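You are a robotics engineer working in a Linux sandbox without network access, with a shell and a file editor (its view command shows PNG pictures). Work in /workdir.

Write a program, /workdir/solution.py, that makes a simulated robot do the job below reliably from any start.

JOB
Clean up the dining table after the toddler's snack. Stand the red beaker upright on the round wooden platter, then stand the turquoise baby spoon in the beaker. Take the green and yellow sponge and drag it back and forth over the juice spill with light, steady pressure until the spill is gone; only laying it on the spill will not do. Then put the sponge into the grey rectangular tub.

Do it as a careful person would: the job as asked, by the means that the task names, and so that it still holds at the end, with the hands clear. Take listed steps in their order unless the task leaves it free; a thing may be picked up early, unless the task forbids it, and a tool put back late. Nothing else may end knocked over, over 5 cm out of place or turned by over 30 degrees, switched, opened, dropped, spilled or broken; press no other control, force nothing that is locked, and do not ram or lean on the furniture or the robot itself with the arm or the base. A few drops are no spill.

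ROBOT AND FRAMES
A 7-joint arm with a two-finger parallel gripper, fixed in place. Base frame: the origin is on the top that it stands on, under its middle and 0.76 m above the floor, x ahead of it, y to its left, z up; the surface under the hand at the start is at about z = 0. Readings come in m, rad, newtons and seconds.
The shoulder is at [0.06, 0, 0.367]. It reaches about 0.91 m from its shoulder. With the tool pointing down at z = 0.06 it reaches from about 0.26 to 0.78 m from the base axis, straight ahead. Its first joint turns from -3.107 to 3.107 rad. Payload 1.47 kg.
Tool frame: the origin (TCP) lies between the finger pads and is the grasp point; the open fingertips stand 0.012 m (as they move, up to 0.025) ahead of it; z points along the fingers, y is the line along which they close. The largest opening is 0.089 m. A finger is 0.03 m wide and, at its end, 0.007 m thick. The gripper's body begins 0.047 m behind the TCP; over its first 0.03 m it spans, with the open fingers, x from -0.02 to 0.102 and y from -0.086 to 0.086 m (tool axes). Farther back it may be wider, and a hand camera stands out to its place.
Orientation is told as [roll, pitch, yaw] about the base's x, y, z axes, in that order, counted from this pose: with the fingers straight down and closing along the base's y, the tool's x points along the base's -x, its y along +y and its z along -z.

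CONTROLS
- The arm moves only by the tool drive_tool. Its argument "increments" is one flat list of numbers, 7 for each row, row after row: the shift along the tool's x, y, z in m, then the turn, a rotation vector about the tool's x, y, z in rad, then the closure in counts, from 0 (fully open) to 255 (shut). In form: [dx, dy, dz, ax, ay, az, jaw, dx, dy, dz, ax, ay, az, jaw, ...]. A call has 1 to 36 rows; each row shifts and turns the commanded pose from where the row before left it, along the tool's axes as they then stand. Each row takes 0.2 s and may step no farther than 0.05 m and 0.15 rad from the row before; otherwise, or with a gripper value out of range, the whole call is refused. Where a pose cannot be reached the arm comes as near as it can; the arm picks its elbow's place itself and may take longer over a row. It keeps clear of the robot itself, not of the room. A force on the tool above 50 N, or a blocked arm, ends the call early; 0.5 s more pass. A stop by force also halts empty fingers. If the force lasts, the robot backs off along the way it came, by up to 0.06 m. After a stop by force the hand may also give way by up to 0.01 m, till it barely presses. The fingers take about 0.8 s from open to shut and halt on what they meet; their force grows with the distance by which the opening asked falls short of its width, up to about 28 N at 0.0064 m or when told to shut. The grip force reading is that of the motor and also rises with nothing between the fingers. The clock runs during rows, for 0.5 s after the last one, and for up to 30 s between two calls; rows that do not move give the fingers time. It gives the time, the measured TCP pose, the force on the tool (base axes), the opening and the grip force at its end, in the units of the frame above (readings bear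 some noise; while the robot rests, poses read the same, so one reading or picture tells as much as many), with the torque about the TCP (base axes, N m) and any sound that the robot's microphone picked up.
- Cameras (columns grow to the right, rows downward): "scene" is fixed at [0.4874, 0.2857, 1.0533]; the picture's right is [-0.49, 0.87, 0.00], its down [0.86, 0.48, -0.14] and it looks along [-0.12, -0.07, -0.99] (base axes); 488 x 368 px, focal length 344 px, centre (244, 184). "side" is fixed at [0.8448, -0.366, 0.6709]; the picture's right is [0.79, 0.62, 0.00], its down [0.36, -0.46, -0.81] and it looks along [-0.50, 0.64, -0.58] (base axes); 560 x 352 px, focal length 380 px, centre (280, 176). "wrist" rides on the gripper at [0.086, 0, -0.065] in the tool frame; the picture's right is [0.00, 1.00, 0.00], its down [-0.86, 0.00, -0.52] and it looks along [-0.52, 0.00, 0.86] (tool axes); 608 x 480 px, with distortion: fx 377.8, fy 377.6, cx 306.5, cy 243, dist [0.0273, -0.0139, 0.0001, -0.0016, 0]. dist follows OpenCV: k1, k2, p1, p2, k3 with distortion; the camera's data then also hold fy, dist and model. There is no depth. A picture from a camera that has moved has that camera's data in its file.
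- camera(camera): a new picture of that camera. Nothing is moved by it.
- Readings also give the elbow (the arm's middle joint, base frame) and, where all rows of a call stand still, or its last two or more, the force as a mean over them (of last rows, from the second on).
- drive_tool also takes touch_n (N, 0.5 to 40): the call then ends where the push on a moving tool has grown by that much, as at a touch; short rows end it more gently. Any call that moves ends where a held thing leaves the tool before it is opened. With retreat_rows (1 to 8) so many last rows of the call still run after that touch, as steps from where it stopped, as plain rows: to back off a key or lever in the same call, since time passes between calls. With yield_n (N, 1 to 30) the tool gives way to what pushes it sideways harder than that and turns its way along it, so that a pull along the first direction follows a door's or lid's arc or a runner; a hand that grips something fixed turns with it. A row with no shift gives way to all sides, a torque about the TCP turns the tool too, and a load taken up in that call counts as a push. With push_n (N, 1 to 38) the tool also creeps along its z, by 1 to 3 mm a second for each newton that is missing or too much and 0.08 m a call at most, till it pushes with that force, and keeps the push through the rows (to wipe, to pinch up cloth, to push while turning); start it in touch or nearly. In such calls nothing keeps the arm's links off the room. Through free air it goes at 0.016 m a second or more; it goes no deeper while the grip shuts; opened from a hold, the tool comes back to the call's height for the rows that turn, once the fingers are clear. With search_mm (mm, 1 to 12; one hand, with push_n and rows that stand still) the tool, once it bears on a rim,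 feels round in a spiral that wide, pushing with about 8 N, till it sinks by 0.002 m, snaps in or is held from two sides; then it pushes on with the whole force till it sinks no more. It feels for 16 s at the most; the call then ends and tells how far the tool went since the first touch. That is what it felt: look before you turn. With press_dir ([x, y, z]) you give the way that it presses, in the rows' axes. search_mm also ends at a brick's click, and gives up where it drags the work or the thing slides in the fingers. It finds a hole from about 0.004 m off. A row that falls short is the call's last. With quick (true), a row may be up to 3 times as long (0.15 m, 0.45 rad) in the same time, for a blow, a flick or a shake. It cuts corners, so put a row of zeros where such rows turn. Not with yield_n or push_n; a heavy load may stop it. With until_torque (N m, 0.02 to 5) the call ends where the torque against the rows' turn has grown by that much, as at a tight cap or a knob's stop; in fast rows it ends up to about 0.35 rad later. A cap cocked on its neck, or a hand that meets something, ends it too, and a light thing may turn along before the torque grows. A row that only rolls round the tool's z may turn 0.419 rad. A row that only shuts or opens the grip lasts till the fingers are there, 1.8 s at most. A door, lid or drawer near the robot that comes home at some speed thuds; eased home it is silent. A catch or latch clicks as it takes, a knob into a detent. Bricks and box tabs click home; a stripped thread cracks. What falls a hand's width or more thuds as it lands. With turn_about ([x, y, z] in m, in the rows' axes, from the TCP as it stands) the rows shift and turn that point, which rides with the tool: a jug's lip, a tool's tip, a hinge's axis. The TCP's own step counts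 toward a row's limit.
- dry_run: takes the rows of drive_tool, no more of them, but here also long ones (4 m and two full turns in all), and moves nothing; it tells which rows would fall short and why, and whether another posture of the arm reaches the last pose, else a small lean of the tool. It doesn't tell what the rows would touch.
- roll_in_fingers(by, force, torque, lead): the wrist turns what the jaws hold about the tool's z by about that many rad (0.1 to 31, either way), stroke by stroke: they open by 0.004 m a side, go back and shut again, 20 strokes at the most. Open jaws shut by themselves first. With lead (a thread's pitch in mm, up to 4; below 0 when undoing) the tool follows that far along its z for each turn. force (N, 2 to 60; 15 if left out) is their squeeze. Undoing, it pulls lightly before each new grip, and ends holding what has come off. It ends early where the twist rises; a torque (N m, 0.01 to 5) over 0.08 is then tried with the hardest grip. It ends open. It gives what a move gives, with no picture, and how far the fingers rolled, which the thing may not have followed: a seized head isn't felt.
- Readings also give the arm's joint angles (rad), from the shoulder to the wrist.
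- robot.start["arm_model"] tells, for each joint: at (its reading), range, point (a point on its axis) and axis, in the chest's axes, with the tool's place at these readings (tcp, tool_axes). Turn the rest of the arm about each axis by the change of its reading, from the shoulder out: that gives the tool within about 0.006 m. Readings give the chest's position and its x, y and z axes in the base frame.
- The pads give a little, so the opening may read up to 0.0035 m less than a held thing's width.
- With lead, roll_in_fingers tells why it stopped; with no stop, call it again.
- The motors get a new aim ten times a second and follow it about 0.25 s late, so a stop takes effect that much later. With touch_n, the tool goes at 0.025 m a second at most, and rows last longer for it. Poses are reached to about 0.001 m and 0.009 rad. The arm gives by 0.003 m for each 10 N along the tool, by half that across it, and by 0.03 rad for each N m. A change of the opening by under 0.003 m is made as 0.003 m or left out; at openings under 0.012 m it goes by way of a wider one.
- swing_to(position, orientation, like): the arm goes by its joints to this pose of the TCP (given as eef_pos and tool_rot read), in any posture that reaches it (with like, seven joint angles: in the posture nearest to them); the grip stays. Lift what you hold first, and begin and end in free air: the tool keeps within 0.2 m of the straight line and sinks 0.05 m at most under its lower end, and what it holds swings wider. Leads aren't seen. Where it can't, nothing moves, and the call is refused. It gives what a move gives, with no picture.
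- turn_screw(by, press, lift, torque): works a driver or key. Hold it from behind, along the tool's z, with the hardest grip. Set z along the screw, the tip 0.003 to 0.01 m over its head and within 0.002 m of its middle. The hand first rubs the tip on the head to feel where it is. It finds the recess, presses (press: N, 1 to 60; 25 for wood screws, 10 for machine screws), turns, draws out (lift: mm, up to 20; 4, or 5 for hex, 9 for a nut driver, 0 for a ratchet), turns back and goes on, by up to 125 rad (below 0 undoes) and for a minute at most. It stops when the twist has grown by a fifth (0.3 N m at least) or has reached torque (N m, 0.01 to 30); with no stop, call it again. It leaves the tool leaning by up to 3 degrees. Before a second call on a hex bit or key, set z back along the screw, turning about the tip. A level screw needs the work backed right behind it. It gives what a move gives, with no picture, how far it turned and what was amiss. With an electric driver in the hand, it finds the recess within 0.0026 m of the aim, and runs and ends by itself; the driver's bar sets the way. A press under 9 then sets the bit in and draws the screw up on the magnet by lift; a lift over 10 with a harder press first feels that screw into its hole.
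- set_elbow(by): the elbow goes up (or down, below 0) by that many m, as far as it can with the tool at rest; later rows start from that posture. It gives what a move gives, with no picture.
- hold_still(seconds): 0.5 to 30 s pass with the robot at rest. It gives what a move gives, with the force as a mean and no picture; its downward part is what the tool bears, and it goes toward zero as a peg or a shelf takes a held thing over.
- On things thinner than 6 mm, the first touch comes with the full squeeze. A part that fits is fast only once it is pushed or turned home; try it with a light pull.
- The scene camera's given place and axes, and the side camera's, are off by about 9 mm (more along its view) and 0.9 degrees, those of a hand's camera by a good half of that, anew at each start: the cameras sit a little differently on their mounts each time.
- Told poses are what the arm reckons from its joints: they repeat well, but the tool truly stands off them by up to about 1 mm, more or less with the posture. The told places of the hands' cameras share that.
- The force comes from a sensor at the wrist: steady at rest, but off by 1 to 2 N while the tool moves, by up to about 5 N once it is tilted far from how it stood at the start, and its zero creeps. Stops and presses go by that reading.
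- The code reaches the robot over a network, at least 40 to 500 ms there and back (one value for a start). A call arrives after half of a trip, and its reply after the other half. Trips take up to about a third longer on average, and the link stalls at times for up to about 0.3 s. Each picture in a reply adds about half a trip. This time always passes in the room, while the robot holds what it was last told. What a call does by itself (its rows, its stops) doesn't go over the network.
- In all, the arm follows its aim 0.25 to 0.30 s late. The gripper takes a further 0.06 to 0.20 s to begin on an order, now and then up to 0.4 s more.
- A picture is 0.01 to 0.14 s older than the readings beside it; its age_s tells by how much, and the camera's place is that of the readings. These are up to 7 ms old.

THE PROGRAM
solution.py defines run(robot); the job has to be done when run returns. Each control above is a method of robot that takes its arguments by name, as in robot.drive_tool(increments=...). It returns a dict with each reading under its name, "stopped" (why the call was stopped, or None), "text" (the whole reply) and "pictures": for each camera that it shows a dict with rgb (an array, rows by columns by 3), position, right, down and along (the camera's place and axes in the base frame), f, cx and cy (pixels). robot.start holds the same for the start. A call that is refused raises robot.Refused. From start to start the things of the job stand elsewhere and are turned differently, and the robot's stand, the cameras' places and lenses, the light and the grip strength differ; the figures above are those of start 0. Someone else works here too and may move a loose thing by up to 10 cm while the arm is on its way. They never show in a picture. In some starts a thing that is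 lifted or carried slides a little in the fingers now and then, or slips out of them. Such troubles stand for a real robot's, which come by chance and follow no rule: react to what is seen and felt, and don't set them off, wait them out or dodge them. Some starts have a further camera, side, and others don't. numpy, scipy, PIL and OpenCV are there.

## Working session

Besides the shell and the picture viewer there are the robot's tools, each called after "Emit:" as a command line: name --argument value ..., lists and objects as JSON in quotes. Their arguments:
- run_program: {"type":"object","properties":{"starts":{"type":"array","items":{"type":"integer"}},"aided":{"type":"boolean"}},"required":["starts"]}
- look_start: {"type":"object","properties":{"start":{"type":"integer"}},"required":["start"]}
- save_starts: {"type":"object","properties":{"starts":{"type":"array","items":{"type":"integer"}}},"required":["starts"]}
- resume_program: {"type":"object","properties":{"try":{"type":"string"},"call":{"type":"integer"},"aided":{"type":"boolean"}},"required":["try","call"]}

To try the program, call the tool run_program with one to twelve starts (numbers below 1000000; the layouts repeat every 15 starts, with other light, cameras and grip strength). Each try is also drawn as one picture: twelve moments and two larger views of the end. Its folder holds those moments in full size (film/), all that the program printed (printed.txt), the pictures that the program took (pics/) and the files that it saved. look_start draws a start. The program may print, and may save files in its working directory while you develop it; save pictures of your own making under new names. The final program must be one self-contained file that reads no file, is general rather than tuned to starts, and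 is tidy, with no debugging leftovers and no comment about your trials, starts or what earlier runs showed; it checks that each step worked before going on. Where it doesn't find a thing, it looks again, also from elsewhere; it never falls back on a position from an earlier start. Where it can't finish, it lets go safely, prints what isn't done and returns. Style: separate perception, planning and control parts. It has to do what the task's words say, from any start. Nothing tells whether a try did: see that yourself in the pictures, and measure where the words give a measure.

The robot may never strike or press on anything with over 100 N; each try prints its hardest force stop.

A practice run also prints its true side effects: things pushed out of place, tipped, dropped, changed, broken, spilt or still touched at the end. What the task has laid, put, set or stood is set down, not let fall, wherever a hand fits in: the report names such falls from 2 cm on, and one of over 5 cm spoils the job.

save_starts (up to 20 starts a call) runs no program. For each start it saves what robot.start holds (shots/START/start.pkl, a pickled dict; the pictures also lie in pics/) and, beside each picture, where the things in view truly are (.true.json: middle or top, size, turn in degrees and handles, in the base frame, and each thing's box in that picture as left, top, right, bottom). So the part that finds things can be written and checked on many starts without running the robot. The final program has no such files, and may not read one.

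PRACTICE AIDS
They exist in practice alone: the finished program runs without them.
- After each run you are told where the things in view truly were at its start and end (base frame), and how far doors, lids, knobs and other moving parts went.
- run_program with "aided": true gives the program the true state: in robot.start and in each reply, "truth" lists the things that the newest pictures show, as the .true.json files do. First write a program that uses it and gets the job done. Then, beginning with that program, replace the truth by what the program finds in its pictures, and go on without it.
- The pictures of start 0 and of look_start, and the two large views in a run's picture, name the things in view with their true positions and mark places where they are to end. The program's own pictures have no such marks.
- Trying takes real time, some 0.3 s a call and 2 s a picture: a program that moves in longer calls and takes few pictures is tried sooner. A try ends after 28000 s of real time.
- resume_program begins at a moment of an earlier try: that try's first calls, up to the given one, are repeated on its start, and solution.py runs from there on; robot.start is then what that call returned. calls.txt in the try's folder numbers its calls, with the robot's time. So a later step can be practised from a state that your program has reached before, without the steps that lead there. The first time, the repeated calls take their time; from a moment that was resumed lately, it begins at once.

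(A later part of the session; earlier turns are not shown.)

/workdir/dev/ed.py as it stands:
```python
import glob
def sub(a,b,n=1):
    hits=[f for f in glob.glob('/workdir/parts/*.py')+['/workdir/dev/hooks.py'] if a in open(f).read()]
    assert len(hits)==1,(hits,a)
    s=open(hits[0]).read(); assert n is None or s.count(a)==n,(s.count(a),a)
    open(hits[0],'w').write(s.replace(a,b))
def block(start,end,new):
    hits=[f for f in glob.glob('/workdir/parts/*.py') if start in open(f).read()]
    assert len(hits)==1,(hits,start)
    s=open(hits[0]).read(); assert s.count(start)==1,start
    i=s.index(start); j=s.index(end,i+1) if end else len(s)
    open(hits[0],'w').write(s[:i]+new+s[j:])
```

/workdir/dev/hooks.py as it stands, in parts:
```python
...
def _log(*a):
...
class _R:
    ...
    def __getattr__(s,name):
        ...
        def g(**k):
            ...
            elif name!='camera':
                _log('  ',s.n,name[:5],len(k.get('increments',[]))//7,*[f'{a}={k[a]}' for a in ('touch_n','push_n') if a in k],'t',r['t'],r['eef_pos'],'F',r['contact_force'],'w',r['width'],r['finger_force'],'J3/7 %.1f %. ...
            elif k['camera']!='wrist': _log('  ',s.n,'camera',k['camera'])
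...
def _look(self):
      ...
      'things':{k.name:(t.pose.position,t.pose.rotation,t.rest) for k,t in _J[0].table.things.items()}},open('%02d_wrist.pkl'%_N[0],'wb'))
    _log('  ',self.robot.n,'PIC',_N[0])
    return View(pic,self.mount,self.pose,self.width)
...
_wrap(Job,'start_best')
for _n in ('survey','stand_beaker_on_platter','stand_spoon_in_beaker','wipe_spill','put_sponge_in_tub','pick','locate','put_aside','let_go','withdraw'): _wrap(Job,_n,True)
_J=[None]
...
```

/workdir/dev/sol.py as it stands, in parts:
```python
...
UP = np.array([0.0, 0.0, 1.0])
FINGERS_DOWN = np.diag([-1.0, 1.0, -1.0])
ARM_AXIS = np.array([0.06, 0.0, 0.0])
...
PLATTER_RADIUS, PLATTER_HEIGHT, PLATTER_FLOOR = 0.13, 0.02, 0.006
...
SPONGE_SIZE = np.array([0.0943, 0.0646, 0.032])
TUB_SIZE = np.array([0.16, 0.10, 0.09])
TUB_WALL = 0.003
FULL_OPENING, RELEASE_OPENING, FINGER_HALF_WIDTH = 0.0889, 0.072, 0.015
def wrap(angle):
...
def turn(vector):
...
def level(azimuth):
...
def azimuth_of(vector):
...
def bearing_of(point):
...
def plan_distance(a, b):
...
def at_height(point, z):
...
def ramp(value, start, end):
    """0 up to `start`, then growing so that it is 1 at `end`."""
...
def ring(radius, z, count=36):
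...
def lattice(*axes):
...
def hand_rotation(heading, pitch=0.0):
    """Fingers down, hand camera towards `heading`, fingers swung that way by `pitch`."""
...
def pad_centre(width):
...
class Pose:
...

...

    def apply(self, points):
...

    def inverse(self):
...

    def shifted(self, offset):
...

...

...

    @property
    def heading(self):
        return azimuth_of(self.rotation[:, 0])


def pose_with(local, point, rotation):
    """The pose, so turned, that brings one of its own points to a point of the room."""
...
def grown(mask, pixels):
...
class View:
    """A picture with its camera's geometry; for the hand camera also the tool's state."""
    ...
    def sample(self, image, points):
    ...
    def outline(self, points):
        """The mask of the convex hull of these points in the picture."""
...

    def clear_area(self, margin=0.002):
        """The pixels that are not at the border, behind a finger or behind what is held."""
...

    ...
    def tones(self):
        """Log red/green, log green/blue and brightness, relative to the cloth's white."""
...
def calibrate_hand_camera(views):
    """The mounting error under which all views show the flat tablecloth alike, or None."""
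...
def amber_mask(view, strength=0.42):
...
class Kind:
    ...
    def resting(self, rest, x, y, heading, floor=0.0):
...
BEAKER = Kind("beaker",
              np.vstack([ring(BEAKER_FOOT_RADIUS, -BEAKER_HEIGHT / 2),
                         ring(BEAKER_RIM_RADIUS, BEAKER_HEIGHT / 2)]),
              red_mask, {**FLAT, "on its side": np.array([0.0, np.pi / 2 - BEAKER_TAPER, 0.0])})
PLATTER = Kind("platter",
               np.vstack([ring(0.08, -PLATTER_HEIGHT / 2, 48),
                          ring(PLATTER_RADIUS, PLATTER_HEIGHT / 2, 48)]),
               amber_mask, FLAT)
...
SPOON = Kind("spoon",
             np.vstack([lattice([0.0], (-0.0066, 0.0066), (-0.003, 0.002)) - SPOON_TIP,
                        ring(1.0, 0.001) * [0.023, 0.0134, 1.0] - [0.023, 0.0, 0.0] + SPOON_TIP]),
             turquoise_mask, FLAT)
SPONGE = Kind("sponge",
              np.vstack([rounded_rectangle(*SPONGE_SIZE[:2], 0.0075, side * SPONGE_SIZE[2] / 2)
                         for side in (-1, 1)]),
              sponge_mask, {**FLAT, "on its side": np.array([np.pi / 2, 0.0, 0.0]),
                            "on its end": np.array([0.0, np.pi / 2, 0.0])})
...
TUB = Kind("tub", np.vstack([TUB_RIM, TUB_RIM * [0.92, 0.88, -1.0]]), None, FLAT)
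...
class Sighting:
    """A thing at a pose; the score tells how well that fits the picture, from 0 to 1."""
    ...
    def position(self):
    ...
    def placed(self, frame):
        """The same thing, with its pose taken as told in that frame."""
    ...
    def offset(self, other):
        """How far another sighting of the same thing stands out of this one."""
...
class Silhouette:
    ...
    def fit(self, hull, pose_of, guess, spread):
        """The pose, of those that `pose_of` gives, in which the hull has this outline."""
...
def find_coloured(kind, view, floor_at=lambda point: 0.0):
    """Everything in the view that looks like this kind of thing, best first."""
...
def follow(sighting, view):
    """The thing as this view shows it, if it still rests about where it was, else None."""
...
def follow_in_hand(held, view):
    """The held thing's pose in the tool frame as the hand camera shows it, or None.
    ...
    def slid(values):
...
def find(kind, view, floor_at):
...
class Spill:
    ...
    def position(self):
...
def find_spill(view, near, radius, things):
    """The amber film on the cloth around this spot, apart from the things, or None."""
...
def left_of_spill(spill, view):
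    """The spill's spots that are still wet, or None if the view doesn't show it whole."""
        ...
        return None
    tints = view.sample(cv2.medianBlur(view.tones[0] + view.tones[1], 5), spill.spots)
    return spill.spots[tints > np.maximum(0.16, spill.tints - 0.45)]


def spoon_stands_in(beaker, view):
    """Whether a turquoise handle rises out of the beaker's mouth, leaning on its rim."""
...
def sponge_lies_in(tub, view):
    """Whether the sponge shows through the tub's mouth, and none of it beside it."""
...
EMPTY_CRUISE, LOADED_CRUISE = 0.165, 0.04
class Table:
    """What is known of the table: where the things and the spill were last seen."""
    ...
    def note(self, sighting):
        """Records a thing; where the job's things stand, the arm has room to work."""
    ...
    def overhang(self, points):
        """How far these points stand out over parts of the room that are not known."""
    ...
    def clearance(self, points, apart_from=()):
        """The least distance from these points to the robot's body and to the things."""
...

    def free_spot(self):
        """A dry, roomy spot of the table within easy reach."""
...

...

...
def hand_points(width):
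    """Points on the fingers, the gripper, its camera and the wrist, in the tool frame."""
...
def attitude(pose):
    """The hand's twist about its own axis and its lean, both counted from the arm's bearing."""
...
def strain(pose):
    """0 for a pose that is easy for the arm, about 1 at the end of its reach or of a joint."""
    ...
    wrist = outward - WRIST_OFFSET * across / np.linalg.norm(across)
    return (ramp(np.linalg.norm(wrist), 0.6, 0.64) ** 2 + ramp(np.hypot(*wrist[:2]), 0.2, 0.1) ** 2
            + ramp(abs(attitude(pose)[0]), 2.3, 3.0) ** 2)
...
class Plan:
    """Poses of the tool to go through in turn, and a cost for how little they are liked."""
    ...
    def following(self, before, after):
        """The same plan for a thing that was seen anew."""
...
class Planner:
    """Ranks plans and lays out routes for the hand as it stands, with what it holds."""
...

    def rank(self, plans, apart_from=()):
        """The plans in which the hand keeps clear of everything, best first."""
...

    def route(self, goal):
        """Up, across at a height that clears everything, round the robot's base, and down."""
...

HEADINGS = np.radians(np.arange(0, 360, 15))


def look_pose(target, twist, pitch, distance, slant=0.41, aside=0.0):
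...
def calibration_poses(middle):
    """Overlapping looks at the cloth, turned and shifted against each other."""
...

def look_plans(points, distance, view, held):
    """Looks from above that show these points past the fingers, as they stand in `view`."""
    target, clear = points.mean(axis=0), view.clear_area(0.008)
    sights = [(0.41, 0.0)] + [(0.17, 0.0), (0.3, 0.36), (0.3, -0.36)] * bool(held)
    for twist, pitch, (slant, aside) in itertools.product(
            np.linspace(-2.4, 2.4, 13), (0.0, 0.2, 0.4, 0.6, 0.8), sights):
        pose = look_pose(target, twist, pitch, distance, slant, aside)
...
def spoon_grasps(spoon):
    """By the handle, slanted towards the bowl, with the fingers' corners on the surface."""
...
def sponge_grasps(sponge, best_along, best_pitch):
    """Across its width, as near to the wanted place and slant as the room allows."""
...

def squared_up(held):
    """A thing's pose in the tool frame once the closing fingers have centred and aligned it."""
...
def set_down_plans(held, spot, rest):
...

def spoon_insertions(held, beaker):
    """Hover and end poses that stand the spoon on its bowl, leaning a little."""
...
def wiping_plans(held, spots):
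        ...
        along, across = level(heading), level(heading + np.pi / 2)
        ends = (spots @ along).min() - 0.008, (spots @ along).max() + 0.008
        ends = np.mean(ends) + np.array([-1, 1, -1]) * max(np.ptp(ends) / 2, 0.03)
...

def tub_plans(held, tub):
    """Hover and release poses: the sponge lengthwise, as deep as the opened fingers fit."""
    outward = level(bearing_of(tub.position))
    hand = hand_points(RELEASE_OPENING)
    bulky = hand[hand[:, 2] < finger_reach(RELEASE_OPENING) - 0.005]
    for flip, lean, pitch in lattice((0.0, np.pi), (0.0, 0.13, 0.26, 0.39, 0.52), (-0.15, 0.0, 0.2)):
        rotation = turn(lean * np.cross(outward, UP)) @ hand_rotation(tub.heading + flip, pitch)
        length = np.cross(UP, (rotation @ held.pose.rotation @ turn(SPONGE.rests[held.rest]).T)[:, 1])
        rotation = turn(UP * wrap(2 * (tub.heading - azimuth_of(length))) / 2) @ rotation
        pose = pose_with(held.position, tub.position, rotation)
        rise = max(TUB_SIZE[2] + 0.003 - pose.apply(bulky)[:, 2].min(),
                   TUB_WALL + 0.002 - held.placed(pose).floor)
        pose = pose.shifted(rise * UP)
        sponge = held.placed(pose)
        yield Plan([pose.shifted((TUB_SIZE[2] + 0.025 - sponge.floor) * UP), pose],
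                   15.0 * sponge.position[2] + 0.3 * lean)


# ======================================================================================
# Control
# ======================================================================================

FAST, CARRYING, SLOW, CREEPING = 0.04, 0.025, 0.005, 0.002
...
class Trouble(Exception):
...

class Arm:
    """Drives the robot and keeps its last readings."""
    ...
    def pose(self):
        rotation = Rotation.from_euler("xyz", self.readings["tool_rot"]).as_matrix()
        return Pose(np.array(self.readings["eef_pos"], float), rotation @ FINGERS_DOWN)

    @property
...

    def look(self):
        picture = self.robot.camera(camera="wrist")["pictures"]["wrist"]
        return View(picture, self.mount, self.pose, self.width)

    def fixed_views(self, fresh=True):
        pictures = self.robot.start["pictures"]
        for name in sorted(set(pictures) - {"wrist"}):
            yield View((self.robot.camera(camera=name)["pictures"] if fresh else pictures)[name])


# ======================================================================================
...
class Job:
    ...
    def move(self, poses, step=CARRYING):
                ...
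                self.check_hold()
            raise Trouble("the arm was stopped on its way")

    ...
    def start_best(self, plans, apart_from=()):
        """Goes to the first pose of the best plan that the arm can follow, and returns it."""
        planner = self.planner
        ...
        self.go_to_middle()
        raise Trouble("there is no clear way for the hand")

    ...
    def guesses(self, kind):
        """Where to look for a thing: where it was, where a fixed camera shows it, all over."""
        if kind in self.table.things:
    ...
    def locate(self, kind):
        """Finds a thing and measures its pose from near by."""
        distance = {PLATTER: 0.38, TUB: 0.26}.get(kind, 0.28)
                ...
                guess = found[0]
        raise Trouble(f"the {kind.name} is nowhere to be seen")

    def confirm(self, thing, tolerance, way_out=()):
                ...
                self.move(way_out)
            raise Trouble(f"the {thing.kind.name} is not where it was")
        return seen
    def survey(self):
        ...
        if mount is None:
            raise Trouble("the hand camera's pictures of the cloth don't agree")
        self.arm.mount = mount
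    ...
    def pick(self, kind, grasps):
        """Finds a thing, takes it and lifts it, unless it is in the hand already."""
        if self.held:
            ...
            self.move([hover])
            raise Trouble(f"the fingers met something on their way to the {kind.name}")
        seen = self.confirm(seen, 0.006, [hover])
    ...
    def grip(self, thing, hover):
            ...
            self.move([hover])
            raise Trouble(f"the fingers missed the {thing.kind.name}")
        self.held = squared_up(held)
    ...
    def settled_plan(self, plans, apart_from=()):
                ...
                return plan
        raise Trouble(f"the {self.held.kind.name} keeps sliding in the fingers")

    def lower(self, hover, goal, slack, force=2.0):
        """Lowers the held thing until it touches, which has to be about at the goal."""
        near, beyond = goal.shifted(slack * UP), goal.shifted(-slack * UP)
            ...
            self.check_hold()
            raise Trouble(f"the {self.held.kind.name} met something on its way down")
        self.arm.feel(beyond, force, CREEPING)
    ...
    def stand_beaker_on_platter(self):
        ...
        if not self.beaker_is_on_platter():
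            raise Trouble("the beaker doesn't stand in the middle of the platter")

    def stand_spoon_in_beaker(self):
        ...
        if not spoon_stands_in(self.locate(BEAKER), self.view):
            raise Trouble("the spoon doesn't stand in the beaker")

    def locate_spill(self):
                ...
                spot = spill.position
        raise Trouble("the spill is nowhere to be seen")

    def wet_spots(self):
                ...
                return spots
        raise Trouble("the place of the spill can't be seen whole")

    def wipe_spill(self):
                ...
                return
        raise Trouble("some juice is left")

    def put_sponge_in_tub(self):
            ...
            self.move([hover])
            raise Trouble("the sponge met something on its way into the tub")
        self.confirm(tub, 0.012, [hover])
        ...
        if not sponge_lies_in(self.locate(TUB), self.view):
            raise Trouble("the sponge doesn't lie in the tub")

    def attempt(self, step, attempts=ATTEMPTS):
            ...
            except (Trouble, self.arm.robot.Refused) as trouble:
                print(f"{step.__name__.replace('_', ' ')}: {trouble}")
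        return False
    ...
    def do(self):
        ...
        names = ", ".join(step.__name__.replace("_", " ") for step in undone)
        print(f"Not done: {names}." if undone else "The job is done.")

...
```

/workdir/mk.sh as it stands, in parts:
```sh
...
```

View /workdir/view/a.png

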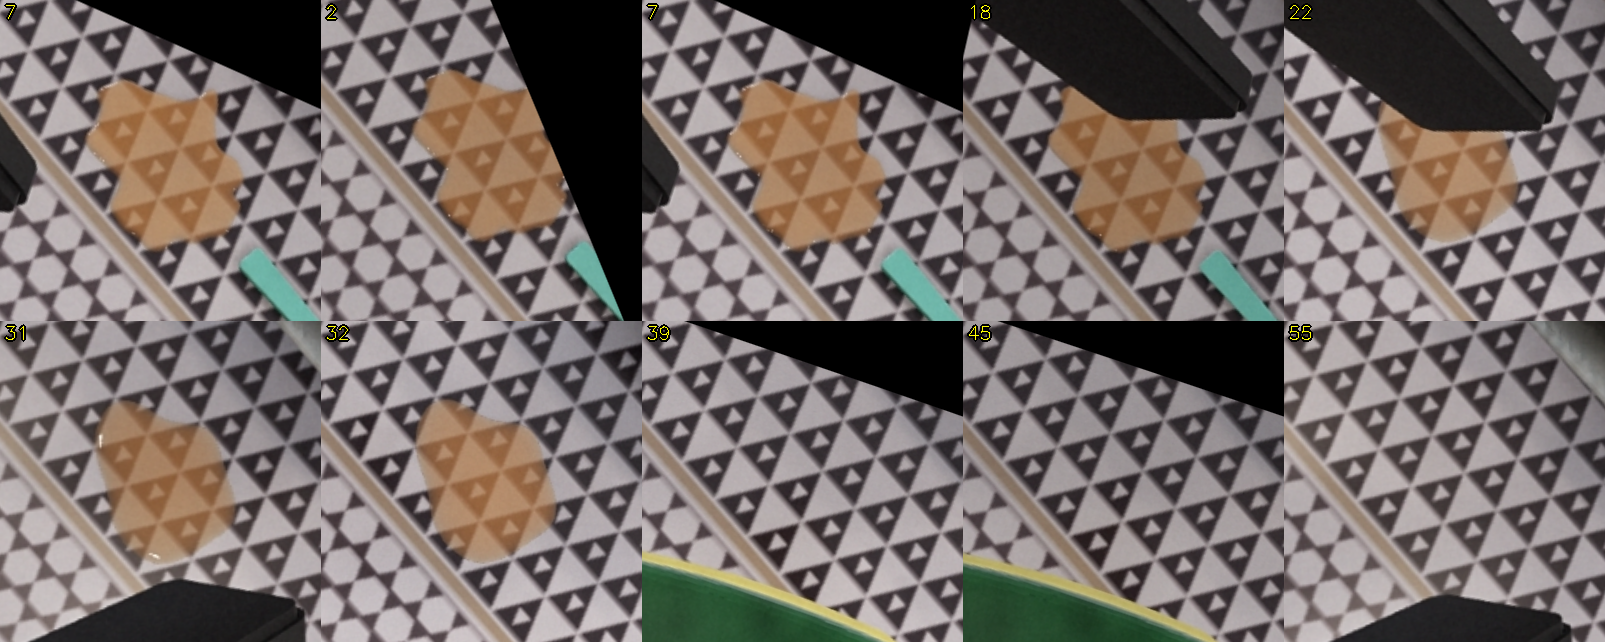

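```bash
cd /workdir/dev && python - <<'E'
from ed import *
sub('''    tints = view.sample(cv2.medianBlur(view.tones[0] + view.tones[1], 5), spill.spots)
''','''    red, yellow, light = view.tones
    amber = (red + yellow) * (amber_mask(view, 0.0) & (light > 0.3))
    tints = view.sample(cv2.medianBlur(amber, 5), spill.spots)
''')
sub('''    def clear_area(self, margin=0.002):''','''    def cover(self, points):
        """Marks what these points of a held thing, told in the tool frame, hide."""
        self.covered = grown(self.outline(self.tool.apply(points)), 8)

    def clear_area(self, margin=0.002):''')
block('    def rank(self','    def route(','''    def rank(self, plans, touching=()):
        """The plans that keep clear of everything, best first.

        Only the fingers and what they hold may meet the kinds named in `touching`.
        """
        behind = self.hand[:, 2] < -0.03
        front, back = np.vstack([self.hand[~behind], self.body[len(self.hand):]]), self.hand[behind]
        rated = []
        for plan in plans:
            fingers, rest = (np.vstack([pose.apply(part) for pose in plan.poses])
                             for part in (front, back))
            gap = min(self.table.clearance(fingers, touching), self.table.clearance(rest),
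                      rest[:, 2].min())
            if gap > 0.002:
                cost = (plan.cost + max(strain(pose) for pose in plan.poses)
                        + ramp(gap, 0.025, 0.0) ** 2 + ramp(self.table.overhang(rest), 0.0, 0.15) ** 2
                        + 0.03 * abs(attitude(plan.poses[0])[0] - self.twist))
                rated.append(Plan(plan.poses, cost))
        return sorted(rated, key=lambda plan: plan.cost)

''')
block('def look_plans(','    sights = ','''def look_plans(points, distance, view, held):
    """Looks from above that show these points past the fingers, as they stand in `view`."""
    if held:
        view.cover(held.points)
    target, clear = points.mean(axis=0), view.clear_area(0.008)
''')
sub("ends = (spots @ along).min() - 0.008, (spots @ along).max() + 0.008","ends = (spots @ along).min(), (spots @ along).max()")
block('def tub_plans(',None,'''def tub_plans(held, tub):
    """Hover and release poses: the sponge lengthwise, as deep as the opened fingers fit."""
    outward, across = level(bearing_of(tub.position)), level(tub.heading + np.pi / 2)
    body = np.vstack([hand_points(RELEASE_OPENING), held.points])
    room = TUB_SIZE[:2] / 2 - TUB_WALL - 0.003
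    for flip, lean, pitch, shift in lattice((0.0, np.pi), np.linspace(0.0, 0.52, 5),
                                            (-0.15, 0.0, 0.2), (0.0, -0.005, 0.005)):
        rotation = turn(lean * np.cross(outward, UP)) @ hand_rotation(tub.heading + flip, pitch)
        askew = wrap(2 * (azimuth_of(across) - azimuth_of(rotation[:, 1]))) / 2
        pose = pose_with(held.position, at_height(tub.position + shift * across, 0.0),
                         turn(UP * askew) @ rotation)
        points = pose.apply(body)
        inside = (np.abs(tub.pose.inverse().apply(points)[:, :2]) < room).all(axis=1)
        lowest = np.where(inside, TUB_WALL + 0.002, TUB_SIZE[2] + 0.003)
        pose = pose.shifted((lowest - points[:, 2]).max() * UP)
        sponge = held.placed(pose)
        tight = ramp(np.abs((sponge.points - tub.position) @ across).max(), 0.036, 0.046)
        yield Plan([pose.shifted((TUB_SIZE[2] + 0.025 - sponge.floor) * UP), pose],
                   15.0 * sponge.position[2] + 0.3 * lean + 0.3 * tight)


''')
block('    def look(self):\n        picture','    def fixed_views','''    def look(self):
        picture = self.robot.camera(camera="wrist")["pictures"]["wrist"]
        return View(picture, self.mount, self.pose, self.width)

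    def viewfinder(self, width):
        """The hand camera's geometry at this opening, without taking a new picture."""
        start = self.robot.start
        return View(start["pictures"]["wrist"], self.mount, tool_pose(start), width)

''')
sub('''        rotation = Rotation.from_euler("xyz", self.readings["tool_rot"]).as_matrix()
        return Pose(np.array(self.readings["eef_pos"], float), rotation @ FINGERS_DOWN)
''','''        return tool_pose(self.readings)
''')
sub('''class Arm:''','''def tool_pose(readings):
    rotation = Rotation.from_euler("xyz", readings["tool_rot"]).as_matrix()
    return Pose(np.array(readings["eef_pos"], float), rotation @ FINGERS_DOWN)


class Arm:''')
sub('''    @property
    def joints(self):''','''    @property
    def grips_something(self):
        return self.readings["finger_force"] > 1.0 and self.width > 0.004

    @property
    def joints(self):''')
sub("if a not in (","if not a.startswith('stopped') and a not in (")
sub("    _log('  ',self.robot.n,'PIC',_N[0])","""    h=_J[0].held; t=h and _T.get({'beaker':'red beaker','spoon':'baby spoon','sponge':'sponge'}[h.kind.name])
    _log('  ',self.robot.n,'PIC',_N[0],*(['true in hand',self.pose.inverse().apply(t['centre']),'tilt',t.get('tilt')] if t else []))""")
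E
cat > ../parts/50_job.py <<'E'
# ======================================================================================
# The job
# ======================================================================================

ATTEMPTS = 7
WIPING_FORCE = 4.0


class Handler:
    """Finds, takes, carries and sets down things, by perception, planning and control."""

    def __init__(self, robot):
        self.arm, self.table = Arm(robot), Table()
        self.held = None
        self.view = None

    # ---- moving ----

    @property
    def planner(self):
        return Planner(self.table, self.arm.pose, -self.arm.joints[6], self.arm.width, self.held)

    def move(self, poses, step=CARRYING):
        arrived = self.arm.move(poses, step)
        self.check_grip()
        if not arrived:
            raise Trouble("the arm was stopped on its way")

    def travel(self, goal):
        self.move(self.planner.route(goal), CARRYING if self.held else FAST)

    def start_best(self, plans, touching=()):
        """Goes to the first pose of the best plan that the arm can follow, and returns it."""
        planner = self.planner
        for plan in planner.rank(plans, touching)[:20]:
            if self.arm.can_reach(planner.route(plan.poses[0]) + plan.poses[1:]):
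                self.travel(plan.poses[0])
                return plan
        self.go_to_middle()
        raise Trouble("there is no clear way for the hand")

    def go_to_middle(self):
        middle = self.table.middle
        self.travel(Pose(at_height(middle, 0.3), hand_rotation(bearing_of(middle))))
        if abs(self.arm.joints[2]) > 0.5:
            self.arm.unwind()

    # ---- looking ----

    def check_grip(self):
        if self.held and not self.arm.grips_something:
            kind, spot = self.held.kind, self.arm.pose.apply(self.held.position)
            self.table.things[kind] = Sighting(kind, kind.resting("flat", *spot[:2], 0.0))
            self.held = None
            self.arm.rest(1.0)
            raise Trouble(f"the {kind.name} slipped out of the fingers")

    def look(self):
        self.view = self.arm.look()
        if self.held:
            self.view.cover(self.held.points)
        return self.view

    def look_at_hand(self):
        """Looks how the held thing sits in the fingers; tells how far it has slid."""
        self.check_grip()
        self.view, before = self.arm.look(), self.held
        seen = follow_in_hand(before, self.view)
        if seen is None:
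            self.put_aside()
            raise Trouble(f"the {before.kind.name} sat badly in the fingers")
        self.held = seen
        self.view.cover(seen.points)
        return before.offset(seen)

    def look_at(self, points, distance=0.28):
        finder = self.arm.viewfinder(self.arm.width if self.held else FULL_OPENING)
        self.start_best(look_plans(points, distance, finder, self.held))
        if self.held:
            self.look_at_hand()
            return self.view
        self.arm.set_opening(FULL_OPENING)
        return self.look()

    def candidates(self, kind, views):
        found = [seen for view in views for seen in find(kind, view, self.table.floor_at)
                 if seen.score > 0.4 and self.table.overhang(seen.position) < 0.3]
        return sorted(found, key=lambda seen: max(self.table.overhang(seen.position), 0) - seen.score)

    def guesses(self, kind):
        """Where to look for a thing: where it was, where a fixed camera shows it, all over."""
        if kind in self.table.things:
            yield self.table.things[kind]
        yield from self.candidates(kind, self.arm.fixed_views())[:2]
        for spot in self.table.search_spots():
            yield Sighting(kind, kind.resting("flat", *spot[:2], 0.0))
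        yield from self.candidates(kind, self.arm.fixed_views())[:1]

    def locate(self, kind):
        """Finds a thing and measures its pose from near by."""
        distance = {PLATTER: 0.38, TUB: 0.26}.get(kind, 0.28)
        for guess in self.guesses(kind):
            for _ in range(2):
                found = self.candidates(kind, [self.look_at(guess.points, distance)])
                if not found:
                    break
                if found[0].score > 0.75 and plan_distance(found[0].position, guess.position) < 0.06:
                    return self.table.note(found[0])
                guess = found[0]
        raise Trouble(f"the {kind.name} is nowhere to be seen")

    def locate_spill(self):
        things = list(self.table.things.values())
        rough = (find_spill(view, self.table.middle, 0.45, things) for view in self.arm.fixed_views())
        for spot in itertools.chain((spill.position for spill in rough if spill),
                                    self.table.search_spots()):
            for _ in range(2):
                spill = find_spill(self.look_at(spot + ring(0.07, 0.0)), spot, 0.2, things)
                if spill is None:
                    break
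                if plan_distance(spill.position, spot) < 0.04:
                    return spill
                spot = spill.position
        raise Trouble("the spill is nowhere to be seen")

    def confirm(self, thing, view, tolerance, way_out=None):
        """The thing as the view shows it, if it is still in its place; else leaves by `way_out`."""
        seen = follow(thing, view)
        if seen is None or thing.offset(seen) > tolerance:
            self.back_out(way_out, f"the {thing.kind.name} is not where it was")
        return seen

    # ---- handling ----

    def back_out(self, pose, reason):
        if pose:
            self.move([pose])
        raise Trouble(reason)

    def pick(self, kind, grasps):
        """Finds a thing, takes it and lifts it, unless it is in the hand already."""
        if self.held:
            return
        if abs(self.arm.joints[2]) > 1.2:
            self.go_to_middle()
        thing = self.locate(kind)
        self.arm.set_opening(0.034 if kind is SPOON else FULL_OPENING)
        plan = self.start_best(grasps(thing), (kind, PLATTER) if thing.floor > 0.002 else (kind,))
        seen = self.table.note(self.confirm(thing, self.look(), 0.015))
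        hover, grasp, *way_out = plan.following(thing, seen).poses
        if self.arm.pose.gap(hover)[0] > 0.003:
            self.move([hover])
        above = grasp.shifted(0.008 * UP) if kind is SPOON else grasp
        if self.arm.feel(above) > (0.02 if kind is SPOON else 0.006):
            self.back_out(hover, f"the fingers met something on their way to the {kind.name}")
        seen = self.confirm(seen, self.look(), 0.006, hover)
        if kind is SPOON:
            self.arm.feel(grasp.shifted(-0.012 * UP), 2.0, CREEPING)
            self.move([self.arm.pose.shifted(0.0005 * UP)])
        self.grip(seen, hover)
        self.move(way_out, 0.012)

    def grip(self, thing, hover):
        opening = self.arm.width
        self.arm.set_opening(gripping_width(thing))
        held = follow_in_hand(squared_up(thing.placed(self.arm.pose.inverse())), self.look())
        if held is None or held.score < 0.7 or not self.arm.grips_something:
            self.arm.set_opening(opening)
            self.back_out(hover, f"the fingers missed the {thing.kind.name}")
        self.held = held
        del self.table.things[thing.kind]

    def carry(self, plans, touching=()):
        """Like start_best, but plans anew until the held thing has come along without sliding."""
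        for _ in range(4):
            plan = self.start_best(plans(self.held), touching)
            if self.look_at_hand() < 0.006:
                return plan.poses
        raise Trouble(f"the {self.held.kind.name} keeps sliding in the fingers")

    def lower(self, hover, goal, beyond=0.025):
        """Lowers the held thing until it touches, which has to be about at the goal."""
        if self.arm.feel(goal.shifted(0.01 * UP)) > 0.006:
            self.check_grip()
            self.back_out(hover, f"the {self.held.kind.name} met something on its way down")
        self.arm.feel(goal.shifted(-beyond * UP), 2.0, CREEPING)
        self.check_grip()

    def let_go(self, opening, back):
        self.table.things[self.held.kind] = self.held.placed(self.arm.pose)
        self.held = None
        self.arm.set_opening(opening)
        self.move([self.arm.pose.shifted(back)], 0.015)

    def put_aside(self):
        """Sets the held thing down by touch on a free spot of the table."""
        plans = set_down_plans(self.held, self.table.free_spot(), self.held.rest)
        goal = self.start_best(plans).poses[-1]
        self.arm.feel(goal.shifted(-0.03 * UP), 2.0, 1.5 * CREEPING)
        self.let_go(FULL_OPENING, 0.06 * UP)


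class Job(Handler):
    """The steps of the job; each checks its result and may be tried again."""

    def survey_table(self):
        views = list(self.arm.fixed_views(fresh=self.view is not None))
        for kind in (PLATTER, BEAKER, SPOON, SPONGE):
            found = [seen for view in views for seen in find_coloured(kind, view) if seen.score > 0.65]
            if found:
                self.table.note(max(found, key=lambda seen: seen.score))
        for tub in self.candidates(TUB, views)[:1]:
            self.table.note(tub)
        self.go_to_middle()
        looks = []
        for pose in calibration_poses(self.table.middle):
            self.travel(pose)
            self.arm.rest(0.5)
            looks.append(self.look())
        mount = calibrate_hand_camera(looks)
        if mount is None:
            raise Trouble("the hand camera's pictures of the cloth don't agree")
        self.arm.mount = mount

    def stand_beaker_on_platter(self):
        platter = self.locate(PLATTER)
        self.pick(BEAKER, beaker_grasps)
        spot = at_height(platter.position, PLATTER_FLOOR)
        hover, goal = self.carry(lambda held: set_down_plans(held, spot, "flat"), (PLATTER,))
        self.confirm(platter, self.view, 0.02)
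        self.lower(hover, goal)
        self.confirm(platter, self.look(), 0.03, hover)
        self.let_go(FULL_OPENING, 0.06 * UP)
        beaker = self.locate(BEAKER)
        platter = self.table.note(self.confirm(platter, self.view, 0.03))
        if beaker.rest != "flat" or plan_distance(beaker.position, platter.position) > 0.05:
            raise Trouble("the beaker doesn't stand in the middle of the platter")

    def spoon_is_in_beaker(self):
        spoon, beaker = self.table.things.get(SPOON), self.table.things[BEAKER]
        return (spoon is not None and plan_distance(spoon.position, beaker.position) < 0.12
                and spoon_stands_in(self.locate(BEAKER), self.view))

    def stand_spoon_in_beaker(self):
        if self.spoon_is_in_beaker():
            return
        self.pick(SPOON, spoon_grasps)
        beaker = self.locate(BEAKER)
        hover, goal = self.carry(lambda held: spoon_insertions(held, beaker), (BEAKER, PLATTER))
        self.lower(hover, goal, 0.012)
        self.confirm(beaker, self.look(), 0.015, hover)
        self.let_go(0.04, -0.07 * self.arm.pose.rotation[:, 2])
        if not self.spoon_is_in_beaker():
            raise Trouble("the spoon doesn't stand in the beaker")

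    def wet_spots(self):
        spill = self.table.spill
        for distance in (0.3, 0.38):
            spots = left_of_spill(spill, self.look_at(spill.spots[::7], distance))
            if spots is not None:
                return spots
        raise Trouble("the place of the spill can't be seen whole")

    def wipe_up_spill(self):
        if self.table.spill is None:
            self.locate(TUB)
            self.table.spill = self.locate_spill()
        self.pick(SPONGE, lambda sponge: sponge_grasps(sponge, 0.0, 0.25))
        spots = self.table.spill.spots
        for _ in range(4):
            hover, *strokes = self.carry(lambda held: wiping_plans(held, spots))
            self.lower(hover, strokes[0])
            self.arm.wipe(strokes, WIPING_FORCE)
            self.move([self.arm.pose.shifted(LOADED_CRUISE * UP)])
            spots = self.wet_spots()
            if len(spots) < 4:
                return
        raise Trouble("some juice is left")

    def put_sponge_in_tub(self):
        """Takes the sponge anew by its end, so that it reaches down to where no hand fits."""
        if self.held:
            self.put_aside()
        tub = self.locate(TUB)
        if sponge_lies_in(tub, self.view):
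            return
        self.pick(SPONGE, lambda sponge: sponge_grasps(sponge, -0.028, 0.85))
        hover, goal = self.carry(lambda held: tub_plans(held, tub), (TUB,))
        self.confirm(tub, self.view, 0.008)
        gap = self.arm.feel(goal, 2.0)
        self.check_grip()
        if gap > 0.015:
            self.back_out(hover, "the sponge met something on its way into the tub")
        self.confirm(tub, self.look(), 0.015, hover)
        self.let_go(RELEASE_OPENING, 0.07 * UP)
        if not sponge_lies_in(self.locate(TUB), self.view):
            raise Trouble("the sponge doesn't lie in the tub")

    def withdraw_hand(self):
        if self.held:
            self.put_aside()
        self.go_to_middle()

    def attempt(self, step, attempts=ATTEMPTS):
        for _ in range(attempts):
            try:
                step()
                return True
            except (Trouble, self.arm.robot.Refused) as trouble:
                print(f"{step.__name__.replace('_', ' ')}: {trouble}")
        return False

    def do(self):
        steps = [self.survey_table, self.stand_beaker_on_platter, self.stand_spoon_in_beaker,
                 self.wipe_up_spill, self.put_sponge_in_tub]
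        undone = list(itertools.dropwhile(self.attempt, steps))
        self.attempt(self.withdraw_hand, 3)
        names = ", ".join(step.__name__.replace("_", " ") for step in undone)
        print(f"Not done: {names}." if undone else "The job is done.")


def run(robot):
    Job(robot).do()
E
python - <<'E'
from ed import *
sub('''    def free_spot(self):''','''    def search_spots(self):
        spots = self.middle + np.vstack([np.zeros(3), ring(0.2, 0.0, 5)])
        return [spot for spot in spots
                if plan_distance(spot, ARM_AXIS) > 0.2 and self.overhang(spot) < 0.1]

    def free_spot(self):''')
sub('''def squared_up(''','''def gripping_width(thing):
    """The opening to ask for: firm on the spoon, moderate on the beaker, squeezing the sponge."""
    if thing.kind is SPONGE:
        return 0.72 * np.ptp(thing.points @ level(thing.heading + np.pi / 2))
    return 0.059 if thing.kind is BEAKER else 0.0


def squared_up(''')
sub("'survey','stand_beaker_on_platter','stand_spoon_in_beaker','wipe_spill','put_sponge_in_tub','pick','locate','put_aside','let_go','withdraw'","'survey_table','stand_beaker_on_platter','stand_spoon_in_beaker','wipe_up_spill','put_sponge_in_tub','pick','locate','put_aside','let_go','withdraw_hand'")
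E
cat > t_plan.py <<'E'
from t_scene import *
np.set_printoptions(precision=2)
def d(ps,k=1):
    if not ps: return 'NONE'
    p=ps[0]; a=attitude(p.poses[0]); return 'c%.2f tw%4.1f l%-13s z%.3f'%(p.cost,a[0],a[1][:2].round(2),p.poses[k].position[2])
for i in range(15):
    v=shot(i,'scene'); T=Table()
    for k in (PLATTER,BEAKER,SPOON,SPONGE,TUB):
        s=find(k,v,T.floor_at)[0]; s.pose.position[:2]=v.T[TN[k.name]]['centre'][:2]; T.note(s)
    T.spill=find_spill(v,T.middle,.45,[T.things[PLATTER]])
    home=Pose(at_height(T.middle,.3),hand_rotation(bearing_of(T.middle)))
    P=lambda w,h=None:Planner(T,home,0,w,h)
    b=T.things[BEAKER]; b.pose.position=T.things[PLATTER].position+UP*.0385
    s=T.things.pop(SPOON); ps=P(.034).rank(spoon_grasps(s)); h=squared_up(s.placed(ps[0].poses[1].inverse()))
    pi=P(.012,h).rank(spoon_insertions(h,b),(BEAKER,PLATTER))
    s=T.things.pop(SPONGE); pg=P(.089).rank(sponge_grasps(s,0,.25)); h=squared_up(s.placed(pg[0].poses[1].inverse()))
    pw=P(.047,h).rank(wiping_plans(h,T.spill.spots))
    f=T.free_spot(); pd=P(.047,h).rank(set_down_plans(h,f,'flat')); s=h.placed(pd[0].poses[1])
    p2=P(.089).rank(sponge_grasps(s,-.028,.85)); h2=squared_up(s.placed(p2[0].poses[1].inverse()))
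    pt=P(.047,h2).rank(tub_plans(h2,T.things[TUB]),(TUB,)); e=h2.placed(pt[0].poses[1])
    print(i,'spoon c%.2f'%ps[0].cost,'ins c%.2f'%pi[0].cost,'| sponge',d(pg),(h.position*100)[::2],'| wipe c%.2f'%pw[0].cost,'regrasp c%.2f'%p2[0].cost,'| tub',d(pt),'low %.3f mid %.3f'%(e.floor,e.position[2]))
E
python t_plan.py
```

```text
0 spoon c0.04 ins c0.03 | sponge c1.08 tw 1.5 l[ 0.85 -0.04] z0.031 [-0.42  1.83] | wipe c0.14 regrasp c0.18 | tub c1.29 tw 1.5 l[ 0.   -0.13] z0.106 low 0.019 mid 0.067
1 spoon c0.04 ins c0.03 | sponge c0.67 tw 0.1 l[0. 0.]       z0.028 [0.   1.16] | wipe c0.13 regrasp c0.43 | tub c1.20 tw 1.5 l[-0.15  0.02] z0.102 low 0.043 mid 0.076
2 spoon c0.03 ins c0.02 | sponge c0.10 tw 0.8 l[ 0.19 -0.17] z0.031 [-0.01  1.51] | wipe c0.15 regrasp c0.12 | tub c1.60 tw 1.2 l[ 0.2  -0.33] z0.124 low 0.049 mid 0.092
3 spoon c0.03 ins c0.01 | sponge c0.20 tw-0.1 l[0. 0.]       z0.028 [0.   1.16] | wipe c0.65 regrasp c0.24 | tub c1.37 tw 1.2 l[ 0.19 -0.2 ] z0.112 low 0.054 mid 0.086
4 spoon c0.03 ins c0.02 | sponge c0.13 tw 1.7 l[0.25 0.02]   z0.031 [-0.01  1.51] | wipe c0.16 regrasp c0.35 | tub c1.74 tw 1.4 l[ 0.22 -0.43] z0.121 low 0.064 mid 0.099
5 spoon c0.04 ins c0.03 | sponge c0.38 tw-0.4 l[0.09 0.23]   z0.031 [0.01 1.51] | wipe c0.19 regrasp c0.38 | tub c1.33 tw 1.5 l[-0.14 -0.11] z0.108 low 0.048 mid 0.083
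6 spoon c0.05 ins c0.04 | sponge c0.62 tw-2.7 l[-0.24  0.49] z0.032 [-0.19  1.77] | wipe c0.11 regrasp c0.03 | tub c0.96 tw-1.5 l[0. 0.]       z0.100 low 0.015 mid 0.061
7 spoon c0.03 ins c0.02 | sponge c0.15 tw 1.0 l[ 0.2  -0.14] z0.031 [-0.01  1.51] | wipe c0.14 regrasp c0.28 | tub c1.75 tw 1.3 l[ 0.22 -0.44] z0.121 low 0.065 mid 0.100
8 spoon c0.02 ins c0.01 | sponge c0.14 tw-0.4 l[-0.09 -0.23] z0.031 [-0.01  1.51] | wipe c0.15 regrasp c0.14 | tub c1.09 tw 1.1 l[ 0.18 -0.09] z0.103 low 0.026 mid 0.067
9 spoon c0.04 ins c0.04 | sponge c0.46 tw 0.2 l[-0.05  0.25] z0.031 [0.01 1.51] | wipe c0.45 regrasp c0.37 | tub c1.20 tw 1.6 l[-0.15 -0.01] z0.102 low 0.043 mid 0.076
10 spoon c0.04 ins c0.03 | sponge c0.43 tw-0.2 l[0.04 0.25]   z0.031 [0.01 1.51] | wipe c0.19 regrasp c0.38 | tub c1.33 tw 1.5 l[-0.15 -0.12] z0.108 low 0.047 mid 0.083
11 spoon c0.05 ins c0.04 | sponge c0.56 tw-2.2 l[-0.2   0.15] z0.031 [2.7 2.2] | wipe c0.17 regrasp c0.37 | tub c1.20 tw-1.5 l[0.15 0.  ]   z0.102 low 0.043 mid 0.076
12 spoon c0.04 ins c0.03 | sponge c0.31 tw-2.5 l[-0.14  0.2 ] z0.031 [-0.01  1.51] | wipe c0.10 regrasp c0.38 | tub c1.33 tw 1.5 l[-0.15 -0.12] z0.108 low 0.047 mid 0.083
13 spoon c0.04 ins c0.03 | sponge c0.31 tw-0.4 l[0. 0.]       z0.028 [0.   1.16] | wipe c0.13 regrasp c0.38 | tub c1.43 tw 1.5 l[ 0.01 -0.13] z0.106 low 0.055 mid 0.085
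14 spoon c0.03 ins c0.01 | sponge c0.10 tw 1.3 l[ 0.24 -0.08] z0.031 [-0.01  1.51] | wipe c0.11 regrasp c0.24 | tub c1.26 tw 1.2 l[ 0.18 -0.08] z0.103 low 0.044 mid 0.075
```

```bash
cd /workdir/dev && python - <<'E'
from ed import *
sub("ramp(np.linalg.norm(wrist), 0.6, 0.64)","ramp(np.linalg.norm(wrist), 0.615, 0.65)")
sub('''def spoon_insertions(''','''def put_aside_plans(held, spot):
    """Like set_down_plans, but so that there is room to take the thing by its end next."""
    for plan in set_down_plans(held, spot, held.rest):
        heading = plan.poses[1].heading
        end = spot + END_GRIP[0] * level(heading) + SPONGE_SIZE[2] / 2 * UP
        regrasp = pose_with(pad_centre(0.05), end, hand_rotation(heading, END_GRIP[1]))
        yield Plan([*plan.poses, regrasp, regrasp @ Pose(-0.07 * UP, np.eye(3))], plan.cost)


def spoon_insertions(''')
sub('''HEADINGS = np.radians(np.arange(0, 360, 15))
''','''HEADINGS = np.radians(np.arange(0, 360, 15))
MIDDLE_GRIP, END_GRIP = (0.0, 0.25), (-0.028, 0.85)  # on the sponge: place along it, and slant
''')
sub('''        plans = set_down_plans(self.held, self.table.free_spot(), self.held.rest)
        goal = self.start_best(plans).poses[-1]
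''','''        goal = self.start_best(put_aside_plans(self.held, self.table.free_spot())).poses[1]
''')
sub("sponge_grasps(sponge, 0.0, 0.25)","sponge_grasps(sponge, *MIDDLE_GRIP)")
sub("sponge_grasps(sponge, -0.028, 0.85)","sponge_grasps(sponge, *END_GRIP)")
E
sed -i "s/rank(set_down_plans(h,f,'flat'))/rank(put_aside_plans(h,f))/" t_plan.py; python t_plan.py | cut -d'|' -f3,4; cd ..; ./mk.sh
```

```text
 wipe c0.14 regrasp c0.11 | tub c1.10 tw 1.5 l[0. 0.]       z0.100 low 0.015 mid 0.061
 wipe c0.13 regrasp c0.09 | tub c0.96 tw 1.5 l[0. 0.]       z0.100 low 0.015 mid 0.061
 wipe c0.15 regrasp c0.11 | tub c1.54 tw 1.2 l[ 0.01 -0.26] z0.122 low 0.037 mid 0.086
 wipe c0.65 regrasp c0.08 | tub c1.30 tw-2.0 l[ 0.14 -0.19] z0.119 low 0.026 mid 0.078
 wipe c0.16 regrasp c0.18 | tub c1.62 tw 1.3 l[ 0.21 -0.31] z0.124 low 0.047 mid 0.092
 wipe c0.19 regrasp c0.30 | tub c1.01 tw-1.7 l[ 0.15 -0.02] z0.102 low 0.013 mid 0.061
 wipe c0.11 regrasp c0.03 | tub c0.96 tw-1.5 l[0. 0.]       z0.100 low 0.015 mid 0.061
 wipe c0.14 regrasp c0.15 | tub c1.71 tw 1.3 l[ 0.22 -0.44] z0.121 low 0.047 mid 0.091
 wipe c0.15 regrasp c0.09 | tub c1.06 tw 1.1 l[ 0.18 -0.09] z0.103 low 0.026 mid 0.067
 wipe c0.45 regrasp c0.09 | tub c0.97 tw 1.6 l[0. 0.]       z0.100 low 0.015 mid 0.061
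 wipe c0.19 regrasp c0.27 | tub c1.29 tw 1.5 l[ 0.   -0.13] z0.106 low 0.019 mid 0.068
 wipe c0.17 regrasp c0.10 | tub c0.97 tw-1.5 l[0. 0.]       z0.100 low 0.015 mid 0.061
 wipe c0.10 regrasp c0.15 | tub c0.99 tw 1.5 l[0. 0.]       z0.100 low 0.015 mid 0.061
 wipe c0.13 regrasp c0.10 | tub c1.29 tw 1.5 l[ 0.   -0.13] z0.117 low 0.030 mid 0.078
 wipe c0.11 regrasp c0.08 | tub c1.05 tw 1.2 l[ 0.18 -0.08] z0.103 low 0.026 mid 0.067
```

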